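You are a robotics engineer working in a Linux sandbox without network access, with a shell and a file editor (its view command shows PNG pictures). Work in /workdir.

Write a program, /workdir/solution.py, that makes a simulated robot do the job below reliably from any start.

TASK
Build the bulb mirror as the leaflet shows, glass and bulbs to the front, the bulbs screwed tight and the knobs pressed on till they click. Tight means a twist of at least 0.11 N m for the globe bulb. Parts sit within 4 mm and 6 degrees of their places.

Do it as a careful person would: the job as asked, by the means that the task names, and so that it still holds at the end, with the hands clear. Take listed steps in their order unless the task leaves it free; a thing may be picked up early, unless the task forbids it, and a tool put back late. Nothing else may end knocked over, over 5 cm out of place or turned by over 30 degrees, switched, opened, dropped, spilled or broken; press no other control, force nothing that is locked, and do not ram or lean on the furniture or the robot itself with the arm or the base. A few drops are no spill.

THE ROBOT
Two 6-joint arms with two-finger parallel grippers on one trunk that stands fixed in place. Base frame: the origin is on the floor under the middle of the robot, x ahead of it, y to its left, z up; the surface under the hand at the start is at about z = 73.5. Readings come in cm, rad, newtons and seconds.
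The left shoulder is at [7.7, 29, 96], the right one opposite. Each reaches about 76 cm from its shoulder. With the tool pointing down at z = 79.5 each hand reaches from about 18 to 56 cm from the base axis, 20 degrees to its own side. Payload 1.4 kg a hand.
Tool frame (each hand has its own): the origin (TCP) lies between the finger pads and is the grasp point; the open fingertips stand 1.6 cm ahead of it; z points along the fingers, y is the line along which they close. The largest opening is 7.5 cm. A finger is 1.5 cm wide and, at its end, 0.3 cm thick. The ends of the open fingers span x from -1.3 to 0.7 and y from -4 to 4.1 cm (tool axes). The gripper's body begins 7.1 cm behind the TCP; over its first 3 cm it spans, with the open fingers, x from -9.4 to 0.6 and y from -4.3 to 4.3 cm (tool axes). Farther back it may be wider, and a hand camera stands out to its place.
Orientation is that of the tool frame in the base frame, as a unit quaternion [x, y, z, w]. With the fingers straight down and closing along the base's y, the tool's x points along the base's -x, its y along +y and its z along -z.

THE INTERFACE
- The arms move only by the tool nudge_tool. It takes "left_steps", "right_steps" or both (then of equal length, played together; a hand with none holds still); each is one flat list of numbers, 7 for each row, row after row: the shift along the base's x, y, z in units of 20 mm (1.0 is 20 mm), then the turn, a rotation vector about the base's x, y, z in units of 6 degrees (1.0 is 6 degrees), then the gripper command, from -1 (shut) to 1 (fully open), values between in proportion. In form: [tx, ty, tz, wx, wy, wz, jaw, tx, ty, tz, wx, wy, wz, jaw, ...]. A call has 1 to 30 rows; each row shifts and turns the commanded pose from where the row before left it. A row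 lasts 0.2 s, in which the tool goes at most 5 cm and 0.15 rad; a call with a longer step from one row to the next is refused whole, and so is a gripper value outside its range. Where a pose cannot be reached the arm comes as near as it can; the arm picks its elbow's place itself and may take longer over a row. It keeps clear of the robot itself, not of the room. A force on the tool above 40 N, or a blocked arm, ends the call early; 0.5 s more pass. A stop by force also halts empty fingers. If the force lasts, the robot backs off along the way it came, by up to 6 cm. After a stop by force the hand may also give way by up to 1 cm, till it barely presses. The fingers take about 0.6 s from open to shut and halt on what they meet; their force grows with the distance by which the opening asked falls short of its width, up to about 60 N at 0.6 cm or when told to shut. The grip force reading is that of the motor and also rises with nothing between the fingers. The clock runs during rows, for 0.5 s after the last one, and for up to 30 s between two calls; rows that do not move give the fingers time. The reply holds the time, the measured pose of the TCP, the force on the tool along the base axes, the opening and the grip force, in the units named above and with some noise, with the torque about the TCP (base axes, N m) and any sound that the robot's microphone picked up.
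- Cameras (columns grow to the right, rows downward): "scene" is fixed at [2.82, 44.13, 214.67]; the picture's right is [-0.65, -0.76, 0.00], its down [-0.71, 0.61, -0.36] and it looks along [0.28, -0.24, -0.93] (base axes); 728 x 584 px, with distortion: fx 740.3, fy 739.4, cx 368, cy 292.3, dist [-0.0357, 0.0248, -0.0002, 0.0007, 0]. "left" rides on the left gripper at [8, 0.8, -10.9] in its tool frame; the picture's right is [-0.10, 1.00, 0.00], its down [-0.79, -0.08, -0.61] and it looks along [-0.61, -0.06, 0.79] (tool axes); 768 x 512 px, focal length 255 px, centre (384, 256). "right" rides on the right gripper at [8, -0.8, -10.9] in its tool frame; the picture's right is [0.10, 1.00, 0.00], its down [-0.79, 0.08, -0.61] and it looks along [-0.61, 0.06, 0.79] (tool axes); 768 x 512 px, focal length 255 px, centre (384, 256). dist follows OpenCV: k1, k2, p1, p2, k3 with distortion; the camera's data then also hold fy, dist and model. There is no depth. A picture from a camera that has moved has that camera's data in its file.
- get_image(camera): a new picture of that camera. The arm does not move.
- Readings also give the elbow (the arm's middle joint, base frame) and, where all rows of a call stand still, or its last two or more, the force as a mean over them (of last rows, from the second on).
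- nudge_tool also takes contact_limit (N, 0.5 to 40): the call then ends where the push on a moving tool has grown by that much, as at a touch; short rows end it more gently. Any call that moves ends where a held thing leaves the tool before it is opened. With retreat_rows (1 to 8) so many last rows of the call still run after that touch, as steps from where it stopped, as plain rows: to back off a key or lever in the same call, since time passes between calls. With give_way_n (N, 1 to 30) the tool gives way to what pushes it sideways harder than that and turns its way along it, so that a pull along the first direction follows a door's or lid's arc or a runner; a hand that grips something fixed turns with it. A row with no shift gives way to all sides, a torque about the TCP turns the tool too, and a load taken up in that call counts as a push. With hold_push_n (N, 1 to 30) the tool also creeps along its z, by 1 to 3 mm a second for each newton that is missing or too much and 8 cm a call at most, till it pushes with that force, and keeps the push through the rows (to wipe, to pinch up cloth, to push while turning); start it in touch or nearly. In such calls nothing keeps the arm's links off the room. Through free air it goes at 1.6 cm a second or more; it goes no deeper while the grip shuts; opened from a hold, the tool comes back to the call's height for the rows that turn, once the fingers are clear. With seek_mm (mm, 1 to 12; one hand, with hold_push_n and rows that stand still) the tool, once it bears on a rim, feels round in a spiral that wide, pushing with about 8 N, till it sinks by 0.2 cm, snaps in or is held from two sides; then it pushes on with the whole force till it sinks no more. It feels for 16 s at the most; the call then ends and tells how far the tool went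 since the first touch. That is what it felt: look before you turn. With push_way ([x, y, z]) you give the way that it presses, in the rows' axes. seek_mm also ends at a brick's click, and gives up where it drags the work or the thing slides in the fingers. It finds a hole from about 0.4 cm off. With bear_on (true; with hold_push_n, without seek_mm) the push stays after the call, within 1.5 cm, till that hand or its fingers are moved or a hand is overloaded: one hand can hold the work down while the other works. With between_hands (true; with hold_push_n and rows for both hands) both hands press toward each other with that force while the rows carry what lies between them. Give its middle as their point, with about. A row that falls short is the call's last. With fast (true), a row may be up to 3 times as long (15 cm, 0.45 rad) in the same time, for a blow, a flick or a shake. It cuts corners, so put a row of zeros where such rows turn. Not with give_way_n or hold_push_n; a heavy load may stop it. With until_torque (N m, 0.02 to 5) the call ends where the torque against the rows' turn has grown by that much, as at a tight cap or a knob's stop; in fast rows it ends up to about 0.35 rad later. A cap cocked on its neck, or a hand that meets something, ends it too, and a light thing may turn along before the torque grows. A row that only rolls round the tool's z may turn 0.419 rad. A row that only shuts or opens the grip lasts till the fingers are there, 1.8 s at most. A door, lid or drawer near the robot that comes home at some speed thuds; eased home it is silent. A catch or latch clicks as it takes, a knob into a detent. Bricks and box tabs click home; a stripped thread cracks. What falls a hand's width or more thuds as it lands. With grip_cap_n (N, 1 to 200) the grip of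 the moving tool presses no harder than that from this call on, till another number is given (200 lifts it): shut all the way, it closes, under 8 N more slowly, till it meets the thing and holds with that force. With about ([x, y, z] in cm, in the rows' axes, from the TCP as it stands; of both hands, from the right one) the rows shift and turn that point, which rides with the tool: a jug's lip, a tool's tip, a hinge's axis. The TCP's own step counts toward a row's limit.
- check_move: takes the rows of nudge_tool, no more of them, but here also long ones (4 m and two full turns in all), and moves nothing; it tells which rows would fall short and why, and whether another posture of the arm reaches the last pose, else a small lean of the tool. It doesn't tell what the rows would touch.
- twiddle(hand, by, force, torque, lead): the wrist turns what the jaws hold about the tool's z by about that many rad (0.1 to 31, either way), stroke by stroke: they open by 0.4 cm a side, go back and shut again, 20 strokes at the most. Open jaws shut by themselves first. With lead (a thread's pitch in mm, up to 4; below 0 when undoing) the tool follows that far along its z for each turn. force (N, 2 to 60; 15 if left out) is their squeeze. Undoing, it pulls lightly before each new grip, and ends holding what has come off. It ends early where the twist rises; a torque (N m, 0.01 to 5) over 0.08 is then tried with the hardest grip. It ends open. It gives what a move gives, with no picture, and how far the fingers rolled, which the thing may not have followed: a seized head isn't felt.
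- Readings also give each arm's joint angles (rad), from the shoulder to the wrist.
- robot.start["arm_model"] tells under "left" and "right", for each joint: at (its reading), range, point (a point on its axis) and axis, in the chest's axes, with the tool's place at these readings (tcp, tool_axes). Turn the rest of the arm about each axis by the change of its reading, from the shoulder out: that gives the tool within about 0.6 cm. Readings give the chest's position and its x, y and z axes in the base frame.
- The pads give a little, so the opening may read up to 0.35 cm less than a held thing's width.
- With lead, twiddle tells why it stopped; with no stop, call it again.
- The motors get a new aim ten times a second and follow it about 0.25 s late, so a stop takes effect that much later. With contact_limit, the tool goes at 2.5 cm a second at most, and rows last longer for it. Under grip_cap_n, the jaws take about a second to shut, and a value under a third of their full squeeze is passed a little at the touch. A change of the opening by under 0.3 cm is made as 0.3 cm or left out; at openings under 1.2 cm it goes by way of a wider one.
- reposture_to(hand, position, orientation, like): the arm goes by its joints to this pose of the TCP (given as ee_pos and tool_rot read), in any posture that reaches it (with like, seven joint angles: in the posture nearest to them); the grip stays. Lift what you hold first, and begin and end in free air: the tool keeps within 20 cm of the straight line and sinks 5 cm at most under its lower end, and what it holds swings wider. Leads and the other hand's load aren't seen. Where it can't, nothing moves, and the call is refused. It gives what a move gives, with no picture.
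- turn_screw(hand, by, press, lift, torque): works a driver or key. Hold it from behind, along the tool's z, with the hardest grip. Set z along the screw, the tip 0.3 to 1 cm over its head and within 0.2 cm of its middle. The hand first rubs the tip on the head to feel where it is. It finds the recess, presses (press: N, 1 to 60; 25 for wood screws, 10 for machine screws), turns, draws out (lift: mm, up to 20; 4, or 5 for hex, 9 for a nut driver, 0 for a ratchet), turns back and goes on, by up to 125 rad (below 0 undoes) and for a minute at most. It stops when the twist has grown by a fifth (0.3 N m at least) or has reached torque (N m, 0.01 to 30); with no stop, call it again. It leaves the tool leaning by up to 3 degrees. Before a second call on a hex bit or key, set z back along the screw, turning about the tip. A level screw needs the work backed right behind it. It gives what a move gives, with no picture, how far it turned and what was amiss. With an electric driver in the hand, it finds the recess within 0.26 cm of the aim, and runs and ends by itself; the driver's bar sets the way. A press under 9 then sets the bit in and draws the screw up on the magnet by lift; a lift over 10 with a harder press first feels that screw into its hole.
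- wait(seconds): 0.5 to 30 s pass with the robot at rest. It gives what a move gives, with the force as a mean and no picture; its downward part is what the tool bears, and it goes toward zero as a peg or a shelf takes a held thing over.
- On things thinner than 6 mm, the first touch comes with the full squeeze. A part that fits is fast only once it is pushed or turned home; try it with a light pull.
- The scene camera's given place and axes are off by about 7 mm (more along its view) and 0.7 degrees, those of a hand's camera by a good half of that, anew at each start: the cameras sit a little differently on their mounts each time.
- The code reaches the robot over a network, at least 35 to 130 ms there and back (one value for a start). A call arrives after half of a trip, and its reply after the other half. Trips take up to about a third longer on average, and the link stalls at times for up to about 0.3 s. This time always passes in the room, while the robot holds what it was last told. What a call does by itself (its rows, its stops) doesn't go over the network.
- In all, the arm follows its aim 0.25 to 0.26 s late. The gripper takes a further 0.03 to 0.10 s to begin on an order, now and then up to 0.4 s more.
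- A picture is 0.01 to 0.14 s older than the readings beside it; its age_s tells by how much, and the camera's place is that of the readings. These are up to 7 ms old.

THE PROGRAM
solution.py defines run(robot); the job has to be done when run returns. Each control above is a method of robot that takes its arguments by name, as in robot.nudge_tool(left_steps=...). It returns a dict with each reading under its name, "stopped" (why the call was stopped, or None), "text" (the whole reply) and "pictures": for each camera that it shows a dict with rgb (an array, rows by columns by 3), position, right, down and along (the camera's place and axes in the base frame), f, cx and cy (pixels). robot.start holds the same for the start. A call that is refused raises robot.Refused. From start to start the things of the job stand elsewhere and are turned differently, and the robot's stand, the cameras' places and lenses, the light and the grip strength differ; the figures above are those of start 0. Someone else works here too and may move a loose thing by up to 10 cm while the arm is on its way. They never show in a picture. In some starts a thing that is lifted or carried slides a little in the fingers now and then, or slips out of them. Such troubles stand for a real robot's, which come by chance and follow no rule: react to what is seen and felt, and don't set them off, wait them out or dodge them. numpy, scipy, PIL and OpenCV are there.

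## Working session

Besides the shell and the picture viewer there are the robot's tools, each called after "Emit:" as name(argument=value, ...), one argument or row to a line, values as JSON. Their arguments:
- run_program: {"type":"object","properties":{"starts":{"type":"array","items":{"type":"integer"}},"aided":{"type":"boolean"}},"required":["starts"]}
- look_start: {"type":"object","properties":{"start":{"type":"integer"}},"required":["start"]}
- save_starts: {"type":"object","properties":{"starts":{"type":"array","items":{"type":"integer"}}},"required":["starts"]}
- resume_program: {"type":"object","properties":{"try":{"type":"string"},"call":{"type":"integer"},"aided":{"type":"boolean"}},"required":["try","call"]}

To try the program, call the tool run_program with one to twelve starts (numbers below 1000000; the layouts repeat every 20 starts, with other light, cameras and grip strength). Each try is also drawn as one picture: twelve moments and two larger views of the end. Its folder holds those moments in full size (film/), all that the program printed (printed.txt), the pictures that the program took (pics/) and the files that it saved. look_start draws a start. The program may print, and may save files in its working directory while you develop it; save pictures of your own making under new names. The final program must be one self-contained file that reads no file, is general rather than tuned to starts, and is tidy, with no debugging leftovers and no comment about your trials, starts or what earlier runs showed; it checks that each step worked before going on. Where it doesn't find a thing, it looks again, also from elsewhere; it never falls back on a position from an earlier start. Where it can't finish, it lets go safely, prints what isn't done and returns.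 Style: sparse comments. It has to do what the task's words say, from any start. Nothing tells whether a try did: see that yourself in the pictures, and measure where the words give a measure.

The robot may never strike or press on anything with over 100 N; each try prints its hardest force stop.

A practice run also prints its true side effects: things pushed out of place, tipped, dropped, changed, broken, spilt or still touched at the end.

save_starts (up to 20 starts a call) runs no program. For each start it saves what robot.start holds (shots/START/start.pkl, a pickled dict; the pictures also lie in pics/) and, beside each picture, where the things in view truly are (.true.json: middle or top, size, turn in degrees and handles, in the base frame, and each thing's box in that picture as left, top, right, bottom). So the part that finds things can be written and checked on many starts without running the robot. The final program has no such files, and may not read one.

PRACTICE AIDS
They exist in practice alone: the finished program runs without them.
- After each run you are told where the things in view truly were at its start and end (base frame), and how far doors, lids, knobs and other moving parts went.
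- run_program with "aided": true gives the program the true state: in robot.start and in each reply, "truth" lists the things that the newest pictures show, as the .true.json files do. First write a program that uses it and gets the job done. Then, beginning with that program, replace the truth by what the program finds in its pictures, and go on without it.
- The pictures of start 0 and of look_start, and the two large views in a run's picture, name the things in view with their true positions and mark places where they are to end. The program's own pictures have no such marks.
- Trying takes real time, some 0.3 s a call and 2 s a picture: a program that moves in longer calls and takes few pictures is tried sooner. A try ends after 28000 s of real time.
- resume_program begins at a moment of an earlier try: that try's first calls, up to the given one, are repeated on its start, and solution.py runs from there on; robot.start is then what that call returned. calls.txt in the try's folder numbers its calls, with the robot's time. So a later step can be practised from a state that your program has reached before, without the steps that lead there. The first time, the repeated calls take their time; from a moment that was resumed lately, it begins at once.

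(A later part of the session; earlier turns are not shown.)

```bash
cd /workdir; cat src/a_geom.py src/b_shape.py
```

```text
"""Builds the bulb mirror with two arms, guided by the hand cameras. Lengths are in cm."""
import itertools

import cv2
import numpy as np
from scipy.spatial.distance import cdist
from scipy.spatial.transform import Rotation

DEG = np.pi / 180
X, Y, Z = np.eye(3)
EYE = np.eye(4)
TABLE = 73.5


class Failed(Exception):
    """A step could not be done."""


class Blocked(Failed):
    """An arm cannot get somewhere."""


class NoPlan(Failed):
    """No grasp or place serves."""


# ---------------------------------------------------------------- poses

def norm(v):
    return np.linalg.norm(v, axis=-1)


def unit(v):
    v = np.asarray(v, float)
    return v / np.maximum(norm(v), 1e-12)[..., None]


def move(x, y=None, z=None):
    p = np.asarray(x, float) if y is None else np.stack(np.broadcast_arrays(x, y, z), -1)
    T = np.broadcast_to(EYE, p.shape[:-1] + (4, 4)).copy()
    T[..., :3, 3] = p
    return T


def turn(axis, angle):
    c, s = np.cos(angle), np.sin(angle)
    i, j = (axis + 1) % 3, (axis + 2) % 3
    T = np.broadcast_to(EYE, np.shape(c) + (4, 4)).copy()
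    T[..., i, i], T[..., i, j], T[..., j, i], T[..., j, j] = c, -s, s, c
    return T


def rx(degrees):
    return turn(0, np.multiply(degrees, DEG))


def ry(degrees):
    return turn(1, np.multiply(degrees, DEG))


def rz(degrees):
    return turn(2, np.multiply(degrees, DEG))


def frame(R, p):
    T = move(p)
    T[..., :3, :3] = R
    return T


def inv(T):
    R = np.swapaxes(T[..., :3, :3], -1, -2)
    return frame(R, -(R @ T[..., :3, 3:])[..., 0])


def apply(T, points):
    return np.asarray(points, float) @ np.swapaxes(T[..., :3, :3], -1, -2) + T[..., :3, 3]


def exp6(d):
    return frame(cv2.Rodrigues(np.array(d[3:], float))[0], d[:3])


def log6(T):
    return np.r_[T[:3, 3], Rotation.from_matrix(T[:3, :3]).as_rotvec()]


def difference(T, T0):
    """Shift and turn, in the base's axes, that take T0 to T."""
    return np.r_[T[:3, 3] - T0[:3, 3], Rotation.from_matrix(T[:3, :3] @ T0[:3, :3].T).as_rotvec()]


def adjoint(T):
    R = T[:3, :3]
    return np.block([[R, np.cross(T[:3, 3], R.T).T], [np.zeros((3, 3)), R]])


def spread(shift, degrees):
    return np.r_[np.broadcast_to(shift, 3), np.broadcast_to(degrees, 3) * DEG]


def heading(v):
    return np.arctan2(v[..., 1], v[..., 0]) / DEG


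def level(T):
    return move(*T[:2, 3], TABLE) @ rz(heading(T[:3, 0]))


def wrap(degrees, period=360):
    return (degrees + period / 2) % period - period / 2


def grid(*axes):
    return [a.ravel() for a in np.meshgrid(*[np.asarray(a, float) for a in axes], indexing='ij')]


def tool(p, yaw=0, pitch=0, roll=0):
    """Tool pose at p: pitch 0 points down, 90 along the yaw with the camera underneath."""
    return move(p) @ rz(yaw) @ ry(180 - np.asarray(pitch)) @ rz(roll)


# ---------------------------------------------------------------- arm kinematics

LOW = np.array([-2.583, -1.536, 0.035, -1.536, 0.035, -2.059])
HIGH = np.array([3.019, 2.059, 3.054, 1.536, 3.107, 2.059])
UPPER, FORE, FORE_BEND = 26.4, np.hypot(24.5, 6), np.arctan2(6, 24.5)
FLANGE = move(16.63, 0, -4.4) @ ry(90)
LINKS = [move(2, 0, 0), move(0, 0, UPPER), move(24.5, 0, 6), move(7.4, 0, 0)]


def chain(side, q):
    """Frames of the six joints and of the tool."""
    C = [move(6, 30 * side, 96) @ turn(2, -side * q[..., 0])]
    C.append(C[-1] @ LINKS[0] @ turn(1, q[..., 1]))
    C.append(C[-1] @ LINKS[1] @ turn(1, q[..., 2] - np.pi / 2))
    C.append(C[-1] @ LINKS[2] @ turn(1, q[..., 3]))
    C.append(C[-1] @ LINKS[3] @ turn(2, side * (q[..., 4] - np.pi / 2)))
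    C.append(C[-1] @ turn(0, -side * q[..., 5]))
    return np.stack(C + [C[-1] @ FLANGE], -3)


def forward(side, q):
    return chain(side, q)[..., 6, :, :]


def inverse(side, T):
    """Joint angles for tool poses; NaN where the arm is too short."""
    W = T @ inv(FLANGE)
    w = W[..., :3, 3] - (6, 30 * side, 96)
    azimuth = np.arctan2(w[..., 1], w[..., 0])
    M = turn(2, -azimuth) @ W
    dip = np.arctan2(-M[..., 2, 0], M[..., 0, 0])
    x = np.hypot(w[..., 0], w[..., 1]) - 2 - 7.4 * np.cos(dip)
    z = w[..., 2] + 7.4 * np.sin(dip)
    d = np.hypot(x, z)
    with np.errstate(invalid='ignore', divide='ignore'):
        q2 = np.pi / 2 - np.arctan2(z, x) - np.arccos((UPPER ** 2 + d * d - FORE ** 2) / (2 * UPPER * d))
        q3 = np.pi - np.arccos((UPPER ** 2 + FORE ** 2 - d * d) / (2 * UPPER * FORE)) + FORE_BEND
        q4 = wrap(dip - q2 - q3 + np.pi / 2, 2 * np.pi)
    q5 = side * np.arcsin(np.clip(M[..., 1, 0], -1, 1)) + np.pi / 2
    return np.stack([-side * azimuth, q2, q3, q4, q5, -side * np.arctan2(-M[..., 1, 2], M[..., 1, 1])], -1)


def joint_room(q):
    """Degrees to the nearest joint limit or to a straight elbow."""
    room = np.minimum(q - LOW, HIGH - q).min(-1)
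    return np.nan_to_num(np.minimum(room, (q[..., 2] - 0.55) / 2), nan=-9) / DEG


def joint_twists(side, C):
    """Motion about the origin that each joint causes, as a 6 x 6 matrix."""
    axes = np.array([-side * C[0, :3, 2], C[1, :3, 1], C[2, :3, 1], C[3, :3, 1],
                     side * C[4, :3, 2], -side * C[5, :3, 0]])
    return np.vstack([np.cross(C[:6, :3, 3], axes).T, axes.T])


def levers(C):
    """Level distances from the shoulder, elbow and wrist to the hand, on which gravity pulls."""
    hand = C[..., 5, :3, 3] + 5 * C[..., 5, :3, 0]
    reach = ((hand[..., None, :] - C[..., :6, :3, 3]) * C[..., :1, :3, 0]).sum(-1)
    return (reach - (0, 30, 25, 7, 0, 0)) * (0, 1, 1, 1, 0, 0)


# ---------------------------------------------------------------- shapes of the things

class Shape:
    """Edges that a camera can match, and rounded boxes that hide or obstruct."""

    def __init__(self):
        self.creases, self.flanks, self.balls, self.solids, self.groups = [], [], [], [], 0

    def line(self, a, b, n1, n2=None, weight=1.0, trim=0.15):
        a, b = np.array(a, float), np.array(b, float)
        length, along = norm(b - a), unit(b - a)
        count = int(min(4 + length * 1.2, length * 4 + 1))
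        self.groups += 1
        for u in trim + (length - 2 * trim) * (np.arange(count) + 0.5) / count:
            self.creases.append(np.r_[a + along * u, along, n1, n1 if n2 is None else n2,
                                      weight, length / count, self.groups])

    def ring(self, T, radius, n1=(0, 1), n2=None, weight=1.0, count=18):
        """A circle about the z of T between two faces, whose normals are (radial, axial)."""
        n2 = n2 or n1
        for k in range(count):
            out, along, up, centre = (T @ rz(360 * k / count))[:3].T
            self.groups += k % (count // 2) == 0
            self.creases.append(np.r_[centre + out * radius, along, out * n1[0] + up * n1[1],
                                      out * n2[0] + up * n2[1], weight, 6.28 * radius / count, self.groups])

    def cone(self, T, r0, h0, r1, h1, weight=1.0):
        length = np.hypot(h1 - h0, r1 - r0)
        count = int(length / 0.3 + 1.5)
        self.groups += 2
        for u in 0.1 + 0.8 * (np.arange(count) + 0.5) / count:
            self.flanks.append(np.r_[apply(T, Z * (h0 + (h1 - h0) * u)), T[:3, 2], r0 + (r1 - r0) * u,
                                     (r0 - r1) / (h1 - h0), weight, length / count, self.groups])

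    def solid(self, low, high, rounding=0.0):
        low, high = np.array(low, float), np.array(high, float)
        self.solids.append(np.r_[(low + high) / 2, np.maximum((high - low) / 2 - rounding, 0), rounding])

    def box(self, low, high, weight=1.0):
        self.solid(low, high)
        axes = np.eye(3)
        for k, si, sj in itertools.product(range(3), (-1, 1), (-1, 1)):
            i, j = (k + 1) % 3, (k + 2) % 3
            a = np.array(low, float)
            a[i], a[j] = (low, high)[si > 0][i], (low, high)[sj > 0][j]
            self.line(a, a + axes[k] * (high[k] - low[k]), axes[i] * si, axes[j] * sj, weight)

    def outline(self, T, half_x, half_y, weight=1.0, trim=0.3):
        corners = apply(T, np.array([(-1, -1, 0), (1, -1, 0), (1, 1, 0), (-1, 1, 0)]) * (half_x, half_y, 0))
        for k in range(4):
            self.line(corners[k - 1], corners[k], T[:3, 2], None, weight, trim)

    def finish(self):
        self.creases = np.reshape(self.creases, (-1, 15))
        self.flanks = np.reshape(self.flanks, (-1, 11))
        self.solids = np.reshape(self.solids, (-1, 7))
        probes = []
        for s in self.solids:
            steps = [np.linspace(-h, h, int(h / 1.3 + 2) if h > 0.25 else 1) for h in s[3:6]]
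            points = np.stack(grid(*steps), 1)
            points = points[(abs(abs(points) - s[3:6]) < 0.26).sum(1) >= 2]
            probes += [np.r_[s[:3] + p, s[6]] for p in points]
        self.probes = np.reshape(probes, (-1, 4))
        return self

    def edges(self, eye):
        """Rows of point, tangent, weight, spacing and group of the edges that face the eye."""
        E = self.creases
        sight = unit(eye - E[:, :3])
        facing = np.maximum((sight * E[:, 6:9]).sum(1), (sight * E[:, 9:12]).sum(1))
        rows = [np.c_[E[:, :6], E[:, 12:]][facing > 0.1]]
        F = self.flanks
        axis = F[:, 3:6]
        height = ((eye - F[:, :3]) * axis).sum(1)
        radial = eye - F[:, :3] - height[:, None] * axis
        cos = ((F[:, 6] - F[:, 7] * height) / (norm(radial) + 1e-9))[:, None]
        for sign in (0, 1):
            sin = (2 * sign - 1) * np.sqrt(np.maximum(1 - cos ** 2, 0))
            out = unit(radial) * cos + np.cross(axis, unit(radial)) * sin
            rows.append(np.c_[F[:, :3] + out * F[:, 6:7], unit(axis - out * F[:, 7:8]), F[:, 8:10],
                              F[:, 10] - sign][abs(cos[:, 0]) < 0.9])
        for radius in self.balls:
            a, k = unit(eye), np.arange(36)
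            u = unit(np.cross(a, (0.3, 0.5, 0.81)))
            out = u * np.cos(k * np.pi / 18)[:, None] + np.cross(a, u) * np.sin(k * np.pi / 18)[:, None]
            sin = min(radius / norm(eye), 0.99)
            points = radius * (a * sin + out * np.sqrt(1 - sin ** 2))
            rows.append(np.c_[points, np.cross(a, out), np.tile((1, radius * 0.17), (36, 1)),
                              self.groups + 1 + k // 12][points[:, 2] > -0.85 * radius])
        return np.vstack(rows)


BASE_TOP, POCKET_X, POCKET_Y, POCKET_DEPTH = 2.97, 10.5, 2.2, 2.2
SHAFT_X, SHAFT_Y, SHAFT_TOP = 3.95, -3.0, 4.1
POST_TOP, STUD_TOP, GROOVE_Y = 18.2, 23.1, 0.4
PANE_WIDTH, PANE_HEIGHT = 18.4, 15.9
MOUTH, BULB_TIP, BULB_RADIUS = -2.8, 4.4, 2.0
SOCKETS = {'post': [move(0, MOUTH, z) @ rx(90) for z in (6.8, 14.4)],
           'rail': [move(x, MOUTH, 0) @ rx(90) for x in (-4, 4)]}
TRAY_FLOOR = 0.4
NESTS = [move(x, y, 4.98) for y in (-5.5, 2.0) for x in (7.4, 0, -7.4)]
PIVOT = move(0, 0, -3.8)
PANE_SLOT = move(0, 11.5, 0.7)


def add_sockets(s, kind):
    for T in SOCKETS[kind]:
        s.ring(T, 1.13, (0, 1), (1, 0), 0.7)
        s.ring(T @ move(0, 0, -0.2), 0.68, weight=0.5, count=14)
        s.solid(T[:3, 3] - (1.1, 0, 1.1), T[:3, 3] + (1.1, 1.5, 1.1), 0.6)


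def base_shape():
    s = Shape()
    s.box((-14.5, -6, 0), (14.5, 6, BASE_TOP))
    for sign in (-1, 1):
        s.outline(move(sign * POCKET_X, POCKET_Y, BASE_TOP - 0.14), 1.82, 1.52)
        s.cone(move(sign * SHAFT_X, SHAFT_Y, 0), 0.3, BASE_TOP, 0.3, SHAFT_TOP - 0.15, 0.3)
    return s.finish()


def post_shape():
    s = Shape()
    s.box((-1.8, -1.5, 0), (1.8, 1.5, POST_TOP))
    s.cone(EYE, 0.46, POST_TOP, 0.46, STUD_TOP - 0.3)
    s.solid((-0.45, -0.45, POST_TOP), (0.45, 0.45, STUD_TOP), 0.3)
    add_sockets(s, 'post')
    return s.finish()


def rail_shape():
    s = Shape()
    s.box((-12.3, -1.5, -1.8), (12.3, 1.5, 1.8))
    add_sockets(s, 'rail')
    for x, flip in itertools.product((-POCKET_X, POCKET_X), (0, 180)):
        s.ring(move(x, 0, 0) @ rx(flip) @ move(0, 0, 1.65), 0.5, weight=0.5, count=12)
    return s.finish()


def pane_shape():
    s = Shape()
    s.box((-PANE_WIDTH / 2, -0.2, 0), (PANE_WIDTH / 2, 0.2, PANE_HEIGHT), 0.7)
    return s.finish()


def bulb_shape():
    s = Shape()
    s.balls.append(BULB_RADIUS)
    s.cone(EYE, 0.65, 0.3 - BULB_TIP, 0.65, -2.7)
    s.solid(-np.full(3, BULB_RADIUS), np.full(3, BULB_RADIUS), BULB_RADIUS)
    s.solid((-0.65, -0.65, -BULB_TIP), (0.65, 0.65, -1), 0.5)
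    return s.finish()


def knob_shape():
    s = Shape()
    s.ring(move(0, 0, 1.82), 0.96)
    s.ring(EYE, 1.2, (1, 0), weight=0.5)
    s.cone(EYE, 1.2, 0, 1.2, 1.6)
    s.solid((-1.15, -1.15, 0), (1.15, 1.15, 1.8), 0.6)
    return s.finish()


def finial_shape():
    s = Shape()
    s.ring(EYE, 0.92, (1, 0), weight=0.5)
    s.cone(EYE, 0.92, 0, 0.92, 1.4)
    s.ring(move(0, 0, 2.5), 1.05, (1, 0.2), weight=0.7)
    s.ring(move(0, 0, 3.25), 0.58, weight=0.5, count=12)
    s.solid((-1, -1, 0), (1, 1, 3.3), 0.7)
    return s.finish()


def tray_shape(with_bulbs):
    s = Shape()
    s.outline(move(0, 0, 1.55), 12.95, 15.95, 0.4, 2.5)
    s.solid((-13, -16, -1), (13, 16, TRAY_FLOOR))
    for sign in (-1, 1):
        s.solid((sign * 12.7 - 0.3, -16, 0), (sign * 12.7 + 0.3, 16, 1.6))
        s.solid((-13, sign * 15.7 - 0.3, 0), (13, sign * 15.7 + 0.3, 1.6))
    if with_bulbs:
        s.box((-9.9, -8.0, 0), (9.9, 4.5, 1.85), 0.5)
        s.box((-11.2, 9.8, 0), (11.2, 13.2, 2.6), 0.5)
    return s.finish()


def finger_shape(side, gap):
    """Outline of a hand's own fingers as its camera sees them."""
    s = Shape()
    strokes = [(-1, [(0.71, -0.2, 0.91), (0.67, -0.63, -1.35), (0.71, -2.34, -5.49)]),
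               (1, [(0.66, 0.25, 1.03), (0.7, 0.67, -1.42), (0.62, 2.28, -5.05), (0.51, 2.37, -7.25)])]
    if gap > 7:
        strokes += [(-1, [(-0.62, 0.23, 0.59), (-5.85, -0.23, -4.69)]),
                    (1, [(-0.85, -0.06, 1.07), (-4.9, 0.22, -3.23)]),
                    (1, [(1.01, -1.44, -6.65), (0.99, -3.37, -6.64)]),
                    (0, [(0.27, -1.87, -7.25), (0.26, 0.2, -7.25)])]
    for finger, points in strokes:
        points = (np.array(points) + Y * finger * gap / 2) * (1, side, 1)
            s.line(a, b, X - Z)
    return s.finish()


SHAPES = {'base': base_shape(), 'post': post_shape(), 'rail': rail_shape(), 'pane': pane_shape(),
          'bulb': bulb_shape(), 'knob': knob_shape(), 'finial': finial_shape(),
          'frame tray': tray_shape(False), 'bulb tray': tray_shape(True)}
SMALL = ('finial', 'knob', 'bulb')


def arm_spheres(gap):
    """Link, centre, radius and extra berth of spheres that cover an arm."""
    rows = [(1, 0, 0, z, 4.3, 1.2) for z in (0, 7, 14, 20, 26.4)]
    rows += [(2, x, 0, 6, 3.5, 1.2) for x in (2, 8, 14, 19)] + [(2, 24.5, 0, 5, 3.6, 1.2)]
    rows += [(3, 3, 0, 2, 3.6, 1), (3, 7.4, 0, 5.5, 3.9, 1), (4, 0, 0, 0, 3.6, 1), (4, 3.5, 0, 0, 3.2, 1)]
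    rows += [(6, -4.4, 0, -11, 3.3, 0.6), (6, 8.9, 0, -12.4, 2.3, 0.6)]
    rows += [(6, x, 0, -13, 1.2, 0.6) for x in (0.5, 3, 5.5)]
    rows += [(6, x, y, -8.4, 1.8, 0.5) for x in (-0.9, -4.4, -7.8) for y in (-2.8, 0, 2.8)]
    fingers = [(1.4, 0.2, (-1.1, -0.3, 0.5)), (0.5, 0.24, (-1.8, -0.7, 0.45)), (-0.5, 0.3, (-2.6, -1.1, 0.4)),
               (-1.6, 0.4, (-3.3, -1.5, 0.3)), (-3, 0.7, (-3.9, 0)), (-4.6, 1.05, (-6, -3.2, -0.3)),
               (-6.2, 1.2, (-8.4, -4.4, -0.5))]
    rows += [(6, x, sign * (gap / 2 + r), z, r, 0) for z, r, xs in fingers for x in xs for sign in (-1, 1)]
    return np.array(rows)
```

```bash
cd /workdir; cat src/d_arm.py src/e_rig.py
```

```text
# ---------------------------------------------------------------- arms

PLAY = np.array([[0.04, 0.18, 0.11, 0.6, 0.52, 0.5], [0, 0.006, 0.004, 0.02, 0, 0]]) * DEG
SLACK = np.array([0.06, 0.06, 0.08, 0.15, 0.15, 0.18]) * DEG
SAG = np.array([0, 0.012, 0.035, 0.02, 0, 0]) * DEG


class Arm:
    """Readings and the estimated true geometry of one arm."""

    def __init__(self, belief, name):
        self.name, self.side, self.belief = name, 1 if name == 'left' else -1, belief
        self.errors = np.array([np.zeros(6), np.zeros(6), SAG, np.zeros(6)])
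        self.root, self.mount = EYE, nominal_mount(self.side)
        self.shoulder = move(6, 30 * self.side, 90)
        self.q = self.goal = self.aim = self.play = self.force = self.torque = self.cached = None
        self.way, self.lead, self.gap, self.jaw = np.zeros(6), np.zeros(6), 7.5, 1.0
        sigma = [np.array([1, 1.5, 2, 3, 2.2, 2.2]) * DEG, SLACK, SAG * 0.8, np.full(6, 0.08 * DEG),
                 spread((0.9, 0.6, 0.5), 0.45), spread(0.27, 0.25)]
        belief.enrol(self, np.concatenate(sigma))
        belief.arms.append(self)

    def read(self, R, position):
        self.q, self.cached = inverse(self.side, frame(R, position)), None

    def anchor(self):
        """Takes the arm to be resting where it was told to, so that the next rows cancel its lag."""
        self.play = PLAY[0] + PLAY[1] * levers(chain(self.side, self.q))
        if self.goal is not None:
            self.lead = self.lead + self.goal - self.q
        self.goal, self.aim = self.q, self.q + self.play * self.way

    def brace(self):
        """From here on, what the arm falls short by is taken to be a push on something."""
        self.anchor()
        self.lead = np.zeros(6)

    def error(self, q):
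        offset, slack, sag, backlash = self.errors
        return offset + slack + sag * levers(chain(self.side, q)) + backlash * self.way

    def frames(self, q=None):
        if q is not None:
            return self.root @ chain(self.side, q + self.error(q))
        if self.cached is None:
            self.cached = self.frames(self.q)
        return self.cached

    def pose(self, q=None):
        return self.frames(q)[..., 6, :, :]

    def camera(self):
        return self.pose() @ self.mount

    def solve(self, T):
        """Readings at which the tool truly is at T."""
        true = inverse(self.side, inv(self.root) @ T)
        return true - self.error(true - self.errors[0])

    def jacobian(self, size):
        J = joint_twists(self.side, self.frames())
        H = np.zeros((6, size))
        H[:, self.slot][:, :30] = np.hstack([J, J, J * levers(chain(self.side, self.q)), J * self.way,
                                            adjoint(self.root @ self.shoulder)])
        return H

    def camera_jacobian(self, size):
        H = self.jacobian(size)
        H[:, self.slot][:, 30:] = adjoint(self.camera())
        return H

    def correct(self, d):
        self.errors = self.errors + d[:24].reshape(4, 6)
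        self.root = self.root @ self.shoulder @ exp6(d[24:30]) @ inv(self.shoulder)
        self.mount, self.cached = self.mount @ exp6(d[30:]), None

    def age(self, travel):
        """What the model doesn't explain changes as the arm travels."""
        keep, P = np.exp(-(travel + 0.3 * DEG) / (25 * DEG)), self.belief.P
        slack = slice(self.slot.start + 6, self.slot.start + 12)
        self.errors[1] *= keep
        P[slack] *= keep
        P[:, slack] *= keep
        P[slack, slack] += np.diag((1 - keep ** 2) * SLACK ** 2)
        self.cached = None

    def spheres(self, C, gap=None):
        table = arm_spheres(self.gap if gap is None else gap)
        T = C[..., table[:, 0].astype(int), :, :]
        return (T[..., :3, :3] @ table[:, 1:4, None])[..., 0] + T[..., :3, 3], table[:, 4], table[:, 5]

    def boxes(self, q=None, berth=0):
        """The arm as an obstacle; the robot itself wants a wide berth between the arms' links."""
        centres, radii, _ = self.spheres(self.frames(q))
        radii = radii + berth * np.array([0, 3.4, 3.4, 2.2, 1.5, 0, 0.5])[arm_spheres(0)[:, 0].astype(int)] * (radii > 1.5)
        return np.c_[np.tile(np.eye(3).ravel(), (len(radii), 1)), centres, 0 * centres, radii]


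# ---------------------------------------------------------------- moving

def fixed_box(low, high, T=EYE):
    low, high = np.array(low, float), np.array(high, float)
    return np.r_[T[:3, :3].ravel(), apply(T, (low + high) / 2), (high - low) / 2, 0]


TABLE_BOX = fixed_box((-20, -150, 0), (150, 150, TABLE))
TRUNK = np.array([fixed_box((-12, -44, 60), (16.3, 44, 87.6)), fixed_box((-12, -6, 60), (0, 6, 200))])


def distance_to(points, radii, boxes, cap=4.0):
    """Least gap between spheres (poses x spheres) and boxes, for each pose."""
    R, centre, half, rounding = boxes[:, :9].reshape(-1, 3, 3), boxes[:, 9:12], boxes[:, 12:15], boxes[:, 15]
    extent = (abs(R) @ half[..., None])[..., 0] + rounding[:, None] + cap
    low, high = points.min(0) - radii[:, None], points.max(0) + radii[:, None]
    s, b = np.nonzero(((low[:, None] < centre + extent) & (high[:, None] > centre - extent)).all(2))
    outside = abs((points[:, s] - centre[b]).swapaxes(0, 1) @ R[b]) - half[b][:, None]
    gaps = norm(np.maximum(outside, 0)) + np.minimum(outside.max(2), 0) - (rounding[b] + radii[s])[:, None]
    return gaps.min(0, initial=cap)


def shifted(T, boxes):
    return np.c_[(T[:3, :3] @ boxes[:, :9].reshape(-1, 3, 3)).reshape(-1, 9), apply(T, boxes[:, 9:12]), boxes[:, 12:]]


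def placed(T, spheres):
    """Centres of spheres in each of the poses T."""
    return spheres[:, :3] @ T[..., :3, :3].swapaxes(-1, -2) + T[..., None, :3, 3]


def room_for(T, spheres, boxes):
    """Least gap between a rigid set of spheres and boxes, for each of the poses T."""
    flat = T.reshape(-1, 4, 4)
    parts = [distance_to(placed(part, spheres), spheres[:, 3], boxes)
             for part in np.array_split(flat, len(flat) // 100 + 1)]
    return np.concatenate(parts).reshape(T.shape[:-2])


def between(T0, T1, step=0.5):
    """Poses on the straight way from T0 to T1, without T0."""
    d = difference(T1, T0)
    count = int(max(norm(d[:3]) / step, norm(d[3:]) / (4 * step * DEG))) + 1
    u = np.arange(1, count + 1)[:, None] / count
    return frame(Rotation.from_rotvec(d[3:] * u).as_matrix() @ T0[:3, :3], T0[:3, 3] + d[:3] * u)


def subdivide(a, b, step=2 * DEG):
    return np.linspace(a, b, int(abs(b - a).max() / step) + 2)


class Rig:
    """The robot's controls, on top of what is known of the arms and the things."""

    def __init__(self, robot):
        self.robot, self.belief, self.sounds, self.view = robot, Belief(), [], None
        self.left, self.right = Arm(self.belief, 'left'), Arm(self.belief, 'right')
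        self.room, self.hazards = np.array([TABLE_BOX]), []
        self.fingers = self.belief.add('fingers', SHAPES['knob'])
        self.take(robot.start)
        for arm in self.belief.arms:
            arm.anchor()

    def other(self, arm):
        return self.left if arm is self.right else self.right

    def take(self, reply):
        self.reply = reply
        self.sounds += [line for line in reply.get('text', '').split('\n') if line.startswith('heard')]
        for arm in self.belief.arms:
            joints = np.delete(reply[arm.name + '_joint angles'], 2)
            arm.read(forward(arm.side, joints)[:3, :3], reply[arm.name + '_ee_pos'])
            arm.gap, arm.force = reply[arm.name + '_finger_gap'], np.array(reply[arm.name + '_force'])
            arm.torque = np.array(reply[arm.name + '_torque'])

    def heard(self, *sounds):
        return any(sound in line for sound in sounds for line in self.sounds)

    def picture(self, arm):
        shot = self.robot.get_image(camera=arm.name)['pictures'][arm.name]
        R = Rotation.from_matrix(np.array([shot['right'], shot['down'], shot['along']]).T).as_matrix()
        T = frame(R, shot['position']) @ inv(nominal_mount(arm.side))
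        arm.read(T[:3, :3], T[:3, 3])
        return View(arm, shot['rgb'])

    def look(self, arm, things=None):
        self.view = view = self.picture(arm)
        view.matches = self.belief.observe(view, things)
        return view

    def look_at_fingers(self, view):
        """Finds how the camera sits on its hand."""
        self.fingers.shape = finger_shape(view.arm.side, view.arm.gap)
        self.belief.put(self.fingers, view.arm, EYE, np.zeros(6))
        found = self.belief.observe(view, [self.fingers]).get(self.fingers)
        self.fingers.known, self.fingers.parent = False, None
        view.mask = hand_mask(view.arm.mount, view.arm.gap)
        return bool(found and found.good)

    def held(self, arm):
        return next((t for t in self.belief.things if t.known and t.parent is arm), None)

    def obstacles(self, arm, ignore=(), other_arm=True, sight=False):
        ignore = [*ignore, arm and self.held(arm)]
        boxes = [t.boxes() for t in self.belief.things if t.known and t not in ignore]
        if other_arm:
            boxes.append(self.other(arm).boxes(berth=not sight))
        return np.vstack([self.room] + boxes + ([] if sight else self.hazards))

    def clearance(self, arm, q, boxes, gap=None, load=None):
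        """Free space round the arm and its load (thing, pose in the hand) at joint readings q."""
        q = np.reshape(q, (-1, 6))
        free = np.full(len(q), -9.0)
        valid = np.flatnonzero(joint_room(q) > 1.5)
        for part in np.array_split(valid, len(valid) // 60 + 1) if len(valid) else []:
            C = arm.frames(q[part])
            centres, radii, berth = arm.spheres(C, gap)
            radii = radii + berth
            if load:
                probes = load[0].shape.probes
                centres = np.concatenate([centres, placed(C[:, 6] @ load[1], probes)], 1)
                radii = np.r_[radii, probes[:, 3]]
            column = fixed_box((0, -5.5, -5), (0, 5.5, 7), arm.shoulder) + np.r_[np.zeros(12), 5.5, 0, 0, 0]
            own = norm(centres[:, 12:, None] - centres[:, None, :9]) - radii[12:, None] - radii[:9] + 3
            free[part] = np.min([distance_to(centres[:, 1:], radii[1:], np.vstack([boxes, TRUNK])),
                                 distance_to(centres[:, 10:], radii[10:], column[None]),
                                 own[:, 2:].min((1, 2))], 0)
        return free

    def route(self, arm, goal, berth=1.5):
        """Corners of a free way through joint space, or None."""
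        thing, boxes, start = self.held(arm), self.obstacles(arm), arm.q
        load = thing and (thing, thing.local)
        ends = self.clearance(arm, [start, goal], boxes, load=load)

        def passable(q):
            need = np.min([np.full(len(q), berth), ends[0] + 0.1 * abs(q - start).max(1) / DEG,
                           ends[1] + 0.1 * abs(q - goal).max(1) / DEG], 0)
            return self.clearance(arm, q, boxes, load=load) >= need - 0.15

        def free(a, b):
            return passable(subdivide(a, b)).all()

        if ends[1] < -1:
            return None
        if free(start, goal):
            return [start, goal]
        way = self.detour(arm, start, goal, free) or self.search(start, goal, passable)
        if way is None:
            return None
        for _ in range(2):
            corners = np.vstack([way[:1]] + [np.linspace(a, b, 4)[1:] for a, b in zip(way, way[1:])])
            way, i = [corners[0]], 0
            while i < len(corners) - 1:
                i = next(j for j in range(len(corners) - 1, i, -1) if j == i + 1 or free(corners[i], corners[j]))
                way.append(corners[i])
            way.reverse()
        return way

    def detour(self, arm, start, goal, free):
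        options = []
        for q in (start, goal):
            T = arm.pose(q)
            moved = [move(Z * up) @ T @ move(0, 0, -back) for up, back in ((5, 0), (0, 5), (10, 2), (16, 2), (4, 10))]
            options.append([q] + [v for v in arm.solve(np.array(moved)) if joint_room(v) > 2 and free(q, v)])
        for a, b in sorted(itertools.product(*options), key=lambda p: norm(p[0] - start) + norm(p[1] - goal))[1:]:
            if free(a, b):
                return [start, a, b, goal]
        return None

    def search(self, start, goal, passable):
        """Grows two random trees until they meet."""
        trees, rng = [([start], [0]), ([goal], [0])], self.belief.rng

        def extend(tree, target):
            nodes, parents = tree
            near = int(norm((np.array(nodes) - target) * (2, 2, 2, 1, 1, 0.7)).argmin())
            steps = subdivide(nodes[near], target)
            reach = np.argmin(np.r_[passable(steps[1:]), False])
            for k in sorted({*range(8, reach, 8), reach} - {0}):
                nodes.append(steps[k])
                parents.append(near)
                near = len(nodes) - 1
            return near, reach == len(steps) - 1

        def branch(tree, k):
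            return [tree[0][k]] + (branch(tree, tree[1][k]) if k else [])

        for attempt in range(500):
            one, two = trees[::1 - 2 * (attempt % 2)]
            middle = start + (goal - start) * rng.random()
            target = middle + rng.normal(size=6) * rng.uniform(0.1, 0.8) + rng.random() * np.r_[0, -0.5, np.zeros(4)]
            i, _ = extend(one, np.clip(target, LOW + 0.05, HIGH - 0.05))
            j, met = extend(two, one[0][i])
            if met:
                way = branch(one, i)[::-1] + branch(two, j)[1:]
                return way[::-1] if attempt % 2 else way
        return None

    def send(self, arm, path, **options):
        """Plays one row for each joint position; gives False where the robot stopped short."""
        rows = []
        arm.age(abs(np.diff([arm.goal, *path], axis=0)).max(1).sum())
        for q in path:
            arm.way = np.clip(arm.way + (q - arm.goal) / (0.1 * DEG), -1, 1)
            aim = q + arm.play * arm.way
            step = difference(forward(arm.side, aim), forward(arm.side, arm.aim))
            parts = int(max(norm(step[:3]) / 4.9, norm(step[3:]) / 0.148)) + 1
            rows += [[*step[:3] / 2 / parts, *step[3:] / (6 * DEG) / parts, arm.jaw]] * parts
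            arm.goal, arm.aim = q, aim
        for part in np.array_split(rows, (len(rows) + 29) // 30):
            self.take(self.robot.nudge_tool(**{arm.name + '_steps': part.ravel().tolist()}, **options))
            if self.reply['stopped'] or 'out of reach' in self.reply['text']:
                arm.brace()
                return False
        return True

    def follow(self, arm, way, speed=3.2, rest=1, **options):
        """Runs along close joint positions with at most speed cm in a row, easing in and out."""
        way = np.vstack([arm.goal, way])
        T = forward(arm.side, way)
        turns = norm((T[1:, :3, :3] - T[:-1, :3, :3]).reshape(-1, 9)) / np.sqrt(2)
        cost = np.max([norm(np.diff(T[:, :3, 3], axis=0)), turns * 28, abs(np.diff(way, axis=0)).max(1) * 25], 0)
        length = np.r_[0, np.cumsum(cost + 1e-9)]
        for count in itertools.count(1):
            k = np.arange(1, count + 1)
            steps = np.minimum(1, np.minimum(k * 0.4, (count + 1 - k) * 0.3 + 0.05))
            if steps.sum() * speed >= length[-1]:
                break
        marks = np.r_[np.cumsum(steps) / steps.sum(), np.ones(rest)] * length[-1]
        return self.send(arm, np.stack([np.interp(marks, length, q) for q in way.T], 1), **options)

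    def go(self, arm, goal, speed=3.2):
        """Moves through free space to joint readings or to a tool pose."""
        goal = arm.solve(goal) if goal.ndim == 2 else goal
        for berth in (1.5, 1.5, 0.8, 0.4):
            arm.anchor()
            way = self.route(arm, goal, berth)
            if way is not None:
                if self.follow(arm, np.vstack([subdivide(a, b)[1:] for a, b in zip(way, way[1:])]), speed):
                    return
        raise Blocked(f'the {arm.name} arm found no way')

    def trace(self, arm, poses, speed=1.0, **options):
        """Moves the tool through close poses, on from where it was last told to be."""
        way = arm.solve(np.concatenate([[arm.pose(arm.goal)], poses]))
        if not joint_room(way[1:]).min() > 0.3:
            raise Blocked(f'a move lies out of the {arm.name} arm\'s reach')
        return self.follow(arm, way[1:], speed, **options)

    def line(self, arm, T, speed=1.0, **options):
        return self.trace(arm, between(arm.pose(arm.goal), T), speed, **options)

    def step(self, arm, T, point=(0, 0, 0), slack=0.5, speed=0.7):
        """A short, exact move of a point of the hand; the sticky wrist isn't reversed for less than slack degrees."""
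        arm.anchor()
        goal, aim = arm.solve(T), apply(T, point)
        if not joint_room(goal) > 0.3:
            raise Blocked(f'a move lies out of the {arm.name} arm\'s reach')
        lazy = (abs(goal - arm.q) < slack * DEG) & ((goal - arm.q) * arm.way < 0) & (np.arange(6) > 2)
        goal = np.where(lazy, arm.q, goal)
        J = joint_twists(arm.side, arm.frames())[:, :3]
        goal[:3] += np.linalg.solve(J[:3] + np.cross(J[3:].T, aim).T, aim - apply(arm.pose(goal), point))
        return self.follow(arm, subdivide(arm.q, goal)[1:], speed)

    def relax(self, arm):
        """Takes back the push that has built up since the arm was braced."""
        arm.anchor()
        self.follow(arm, subdivide(arm.goal, arm.goal - 0.85 * arm.lead)[1:], 1.0)
        arm.brace()

    def grip(self, arm, gap, **options):
        arm.jaw = float(np.clip(gap / 3.75 - 1, -1, 1))
        self.send(arm, [arm.goal], **options)
        return arm.gap
```

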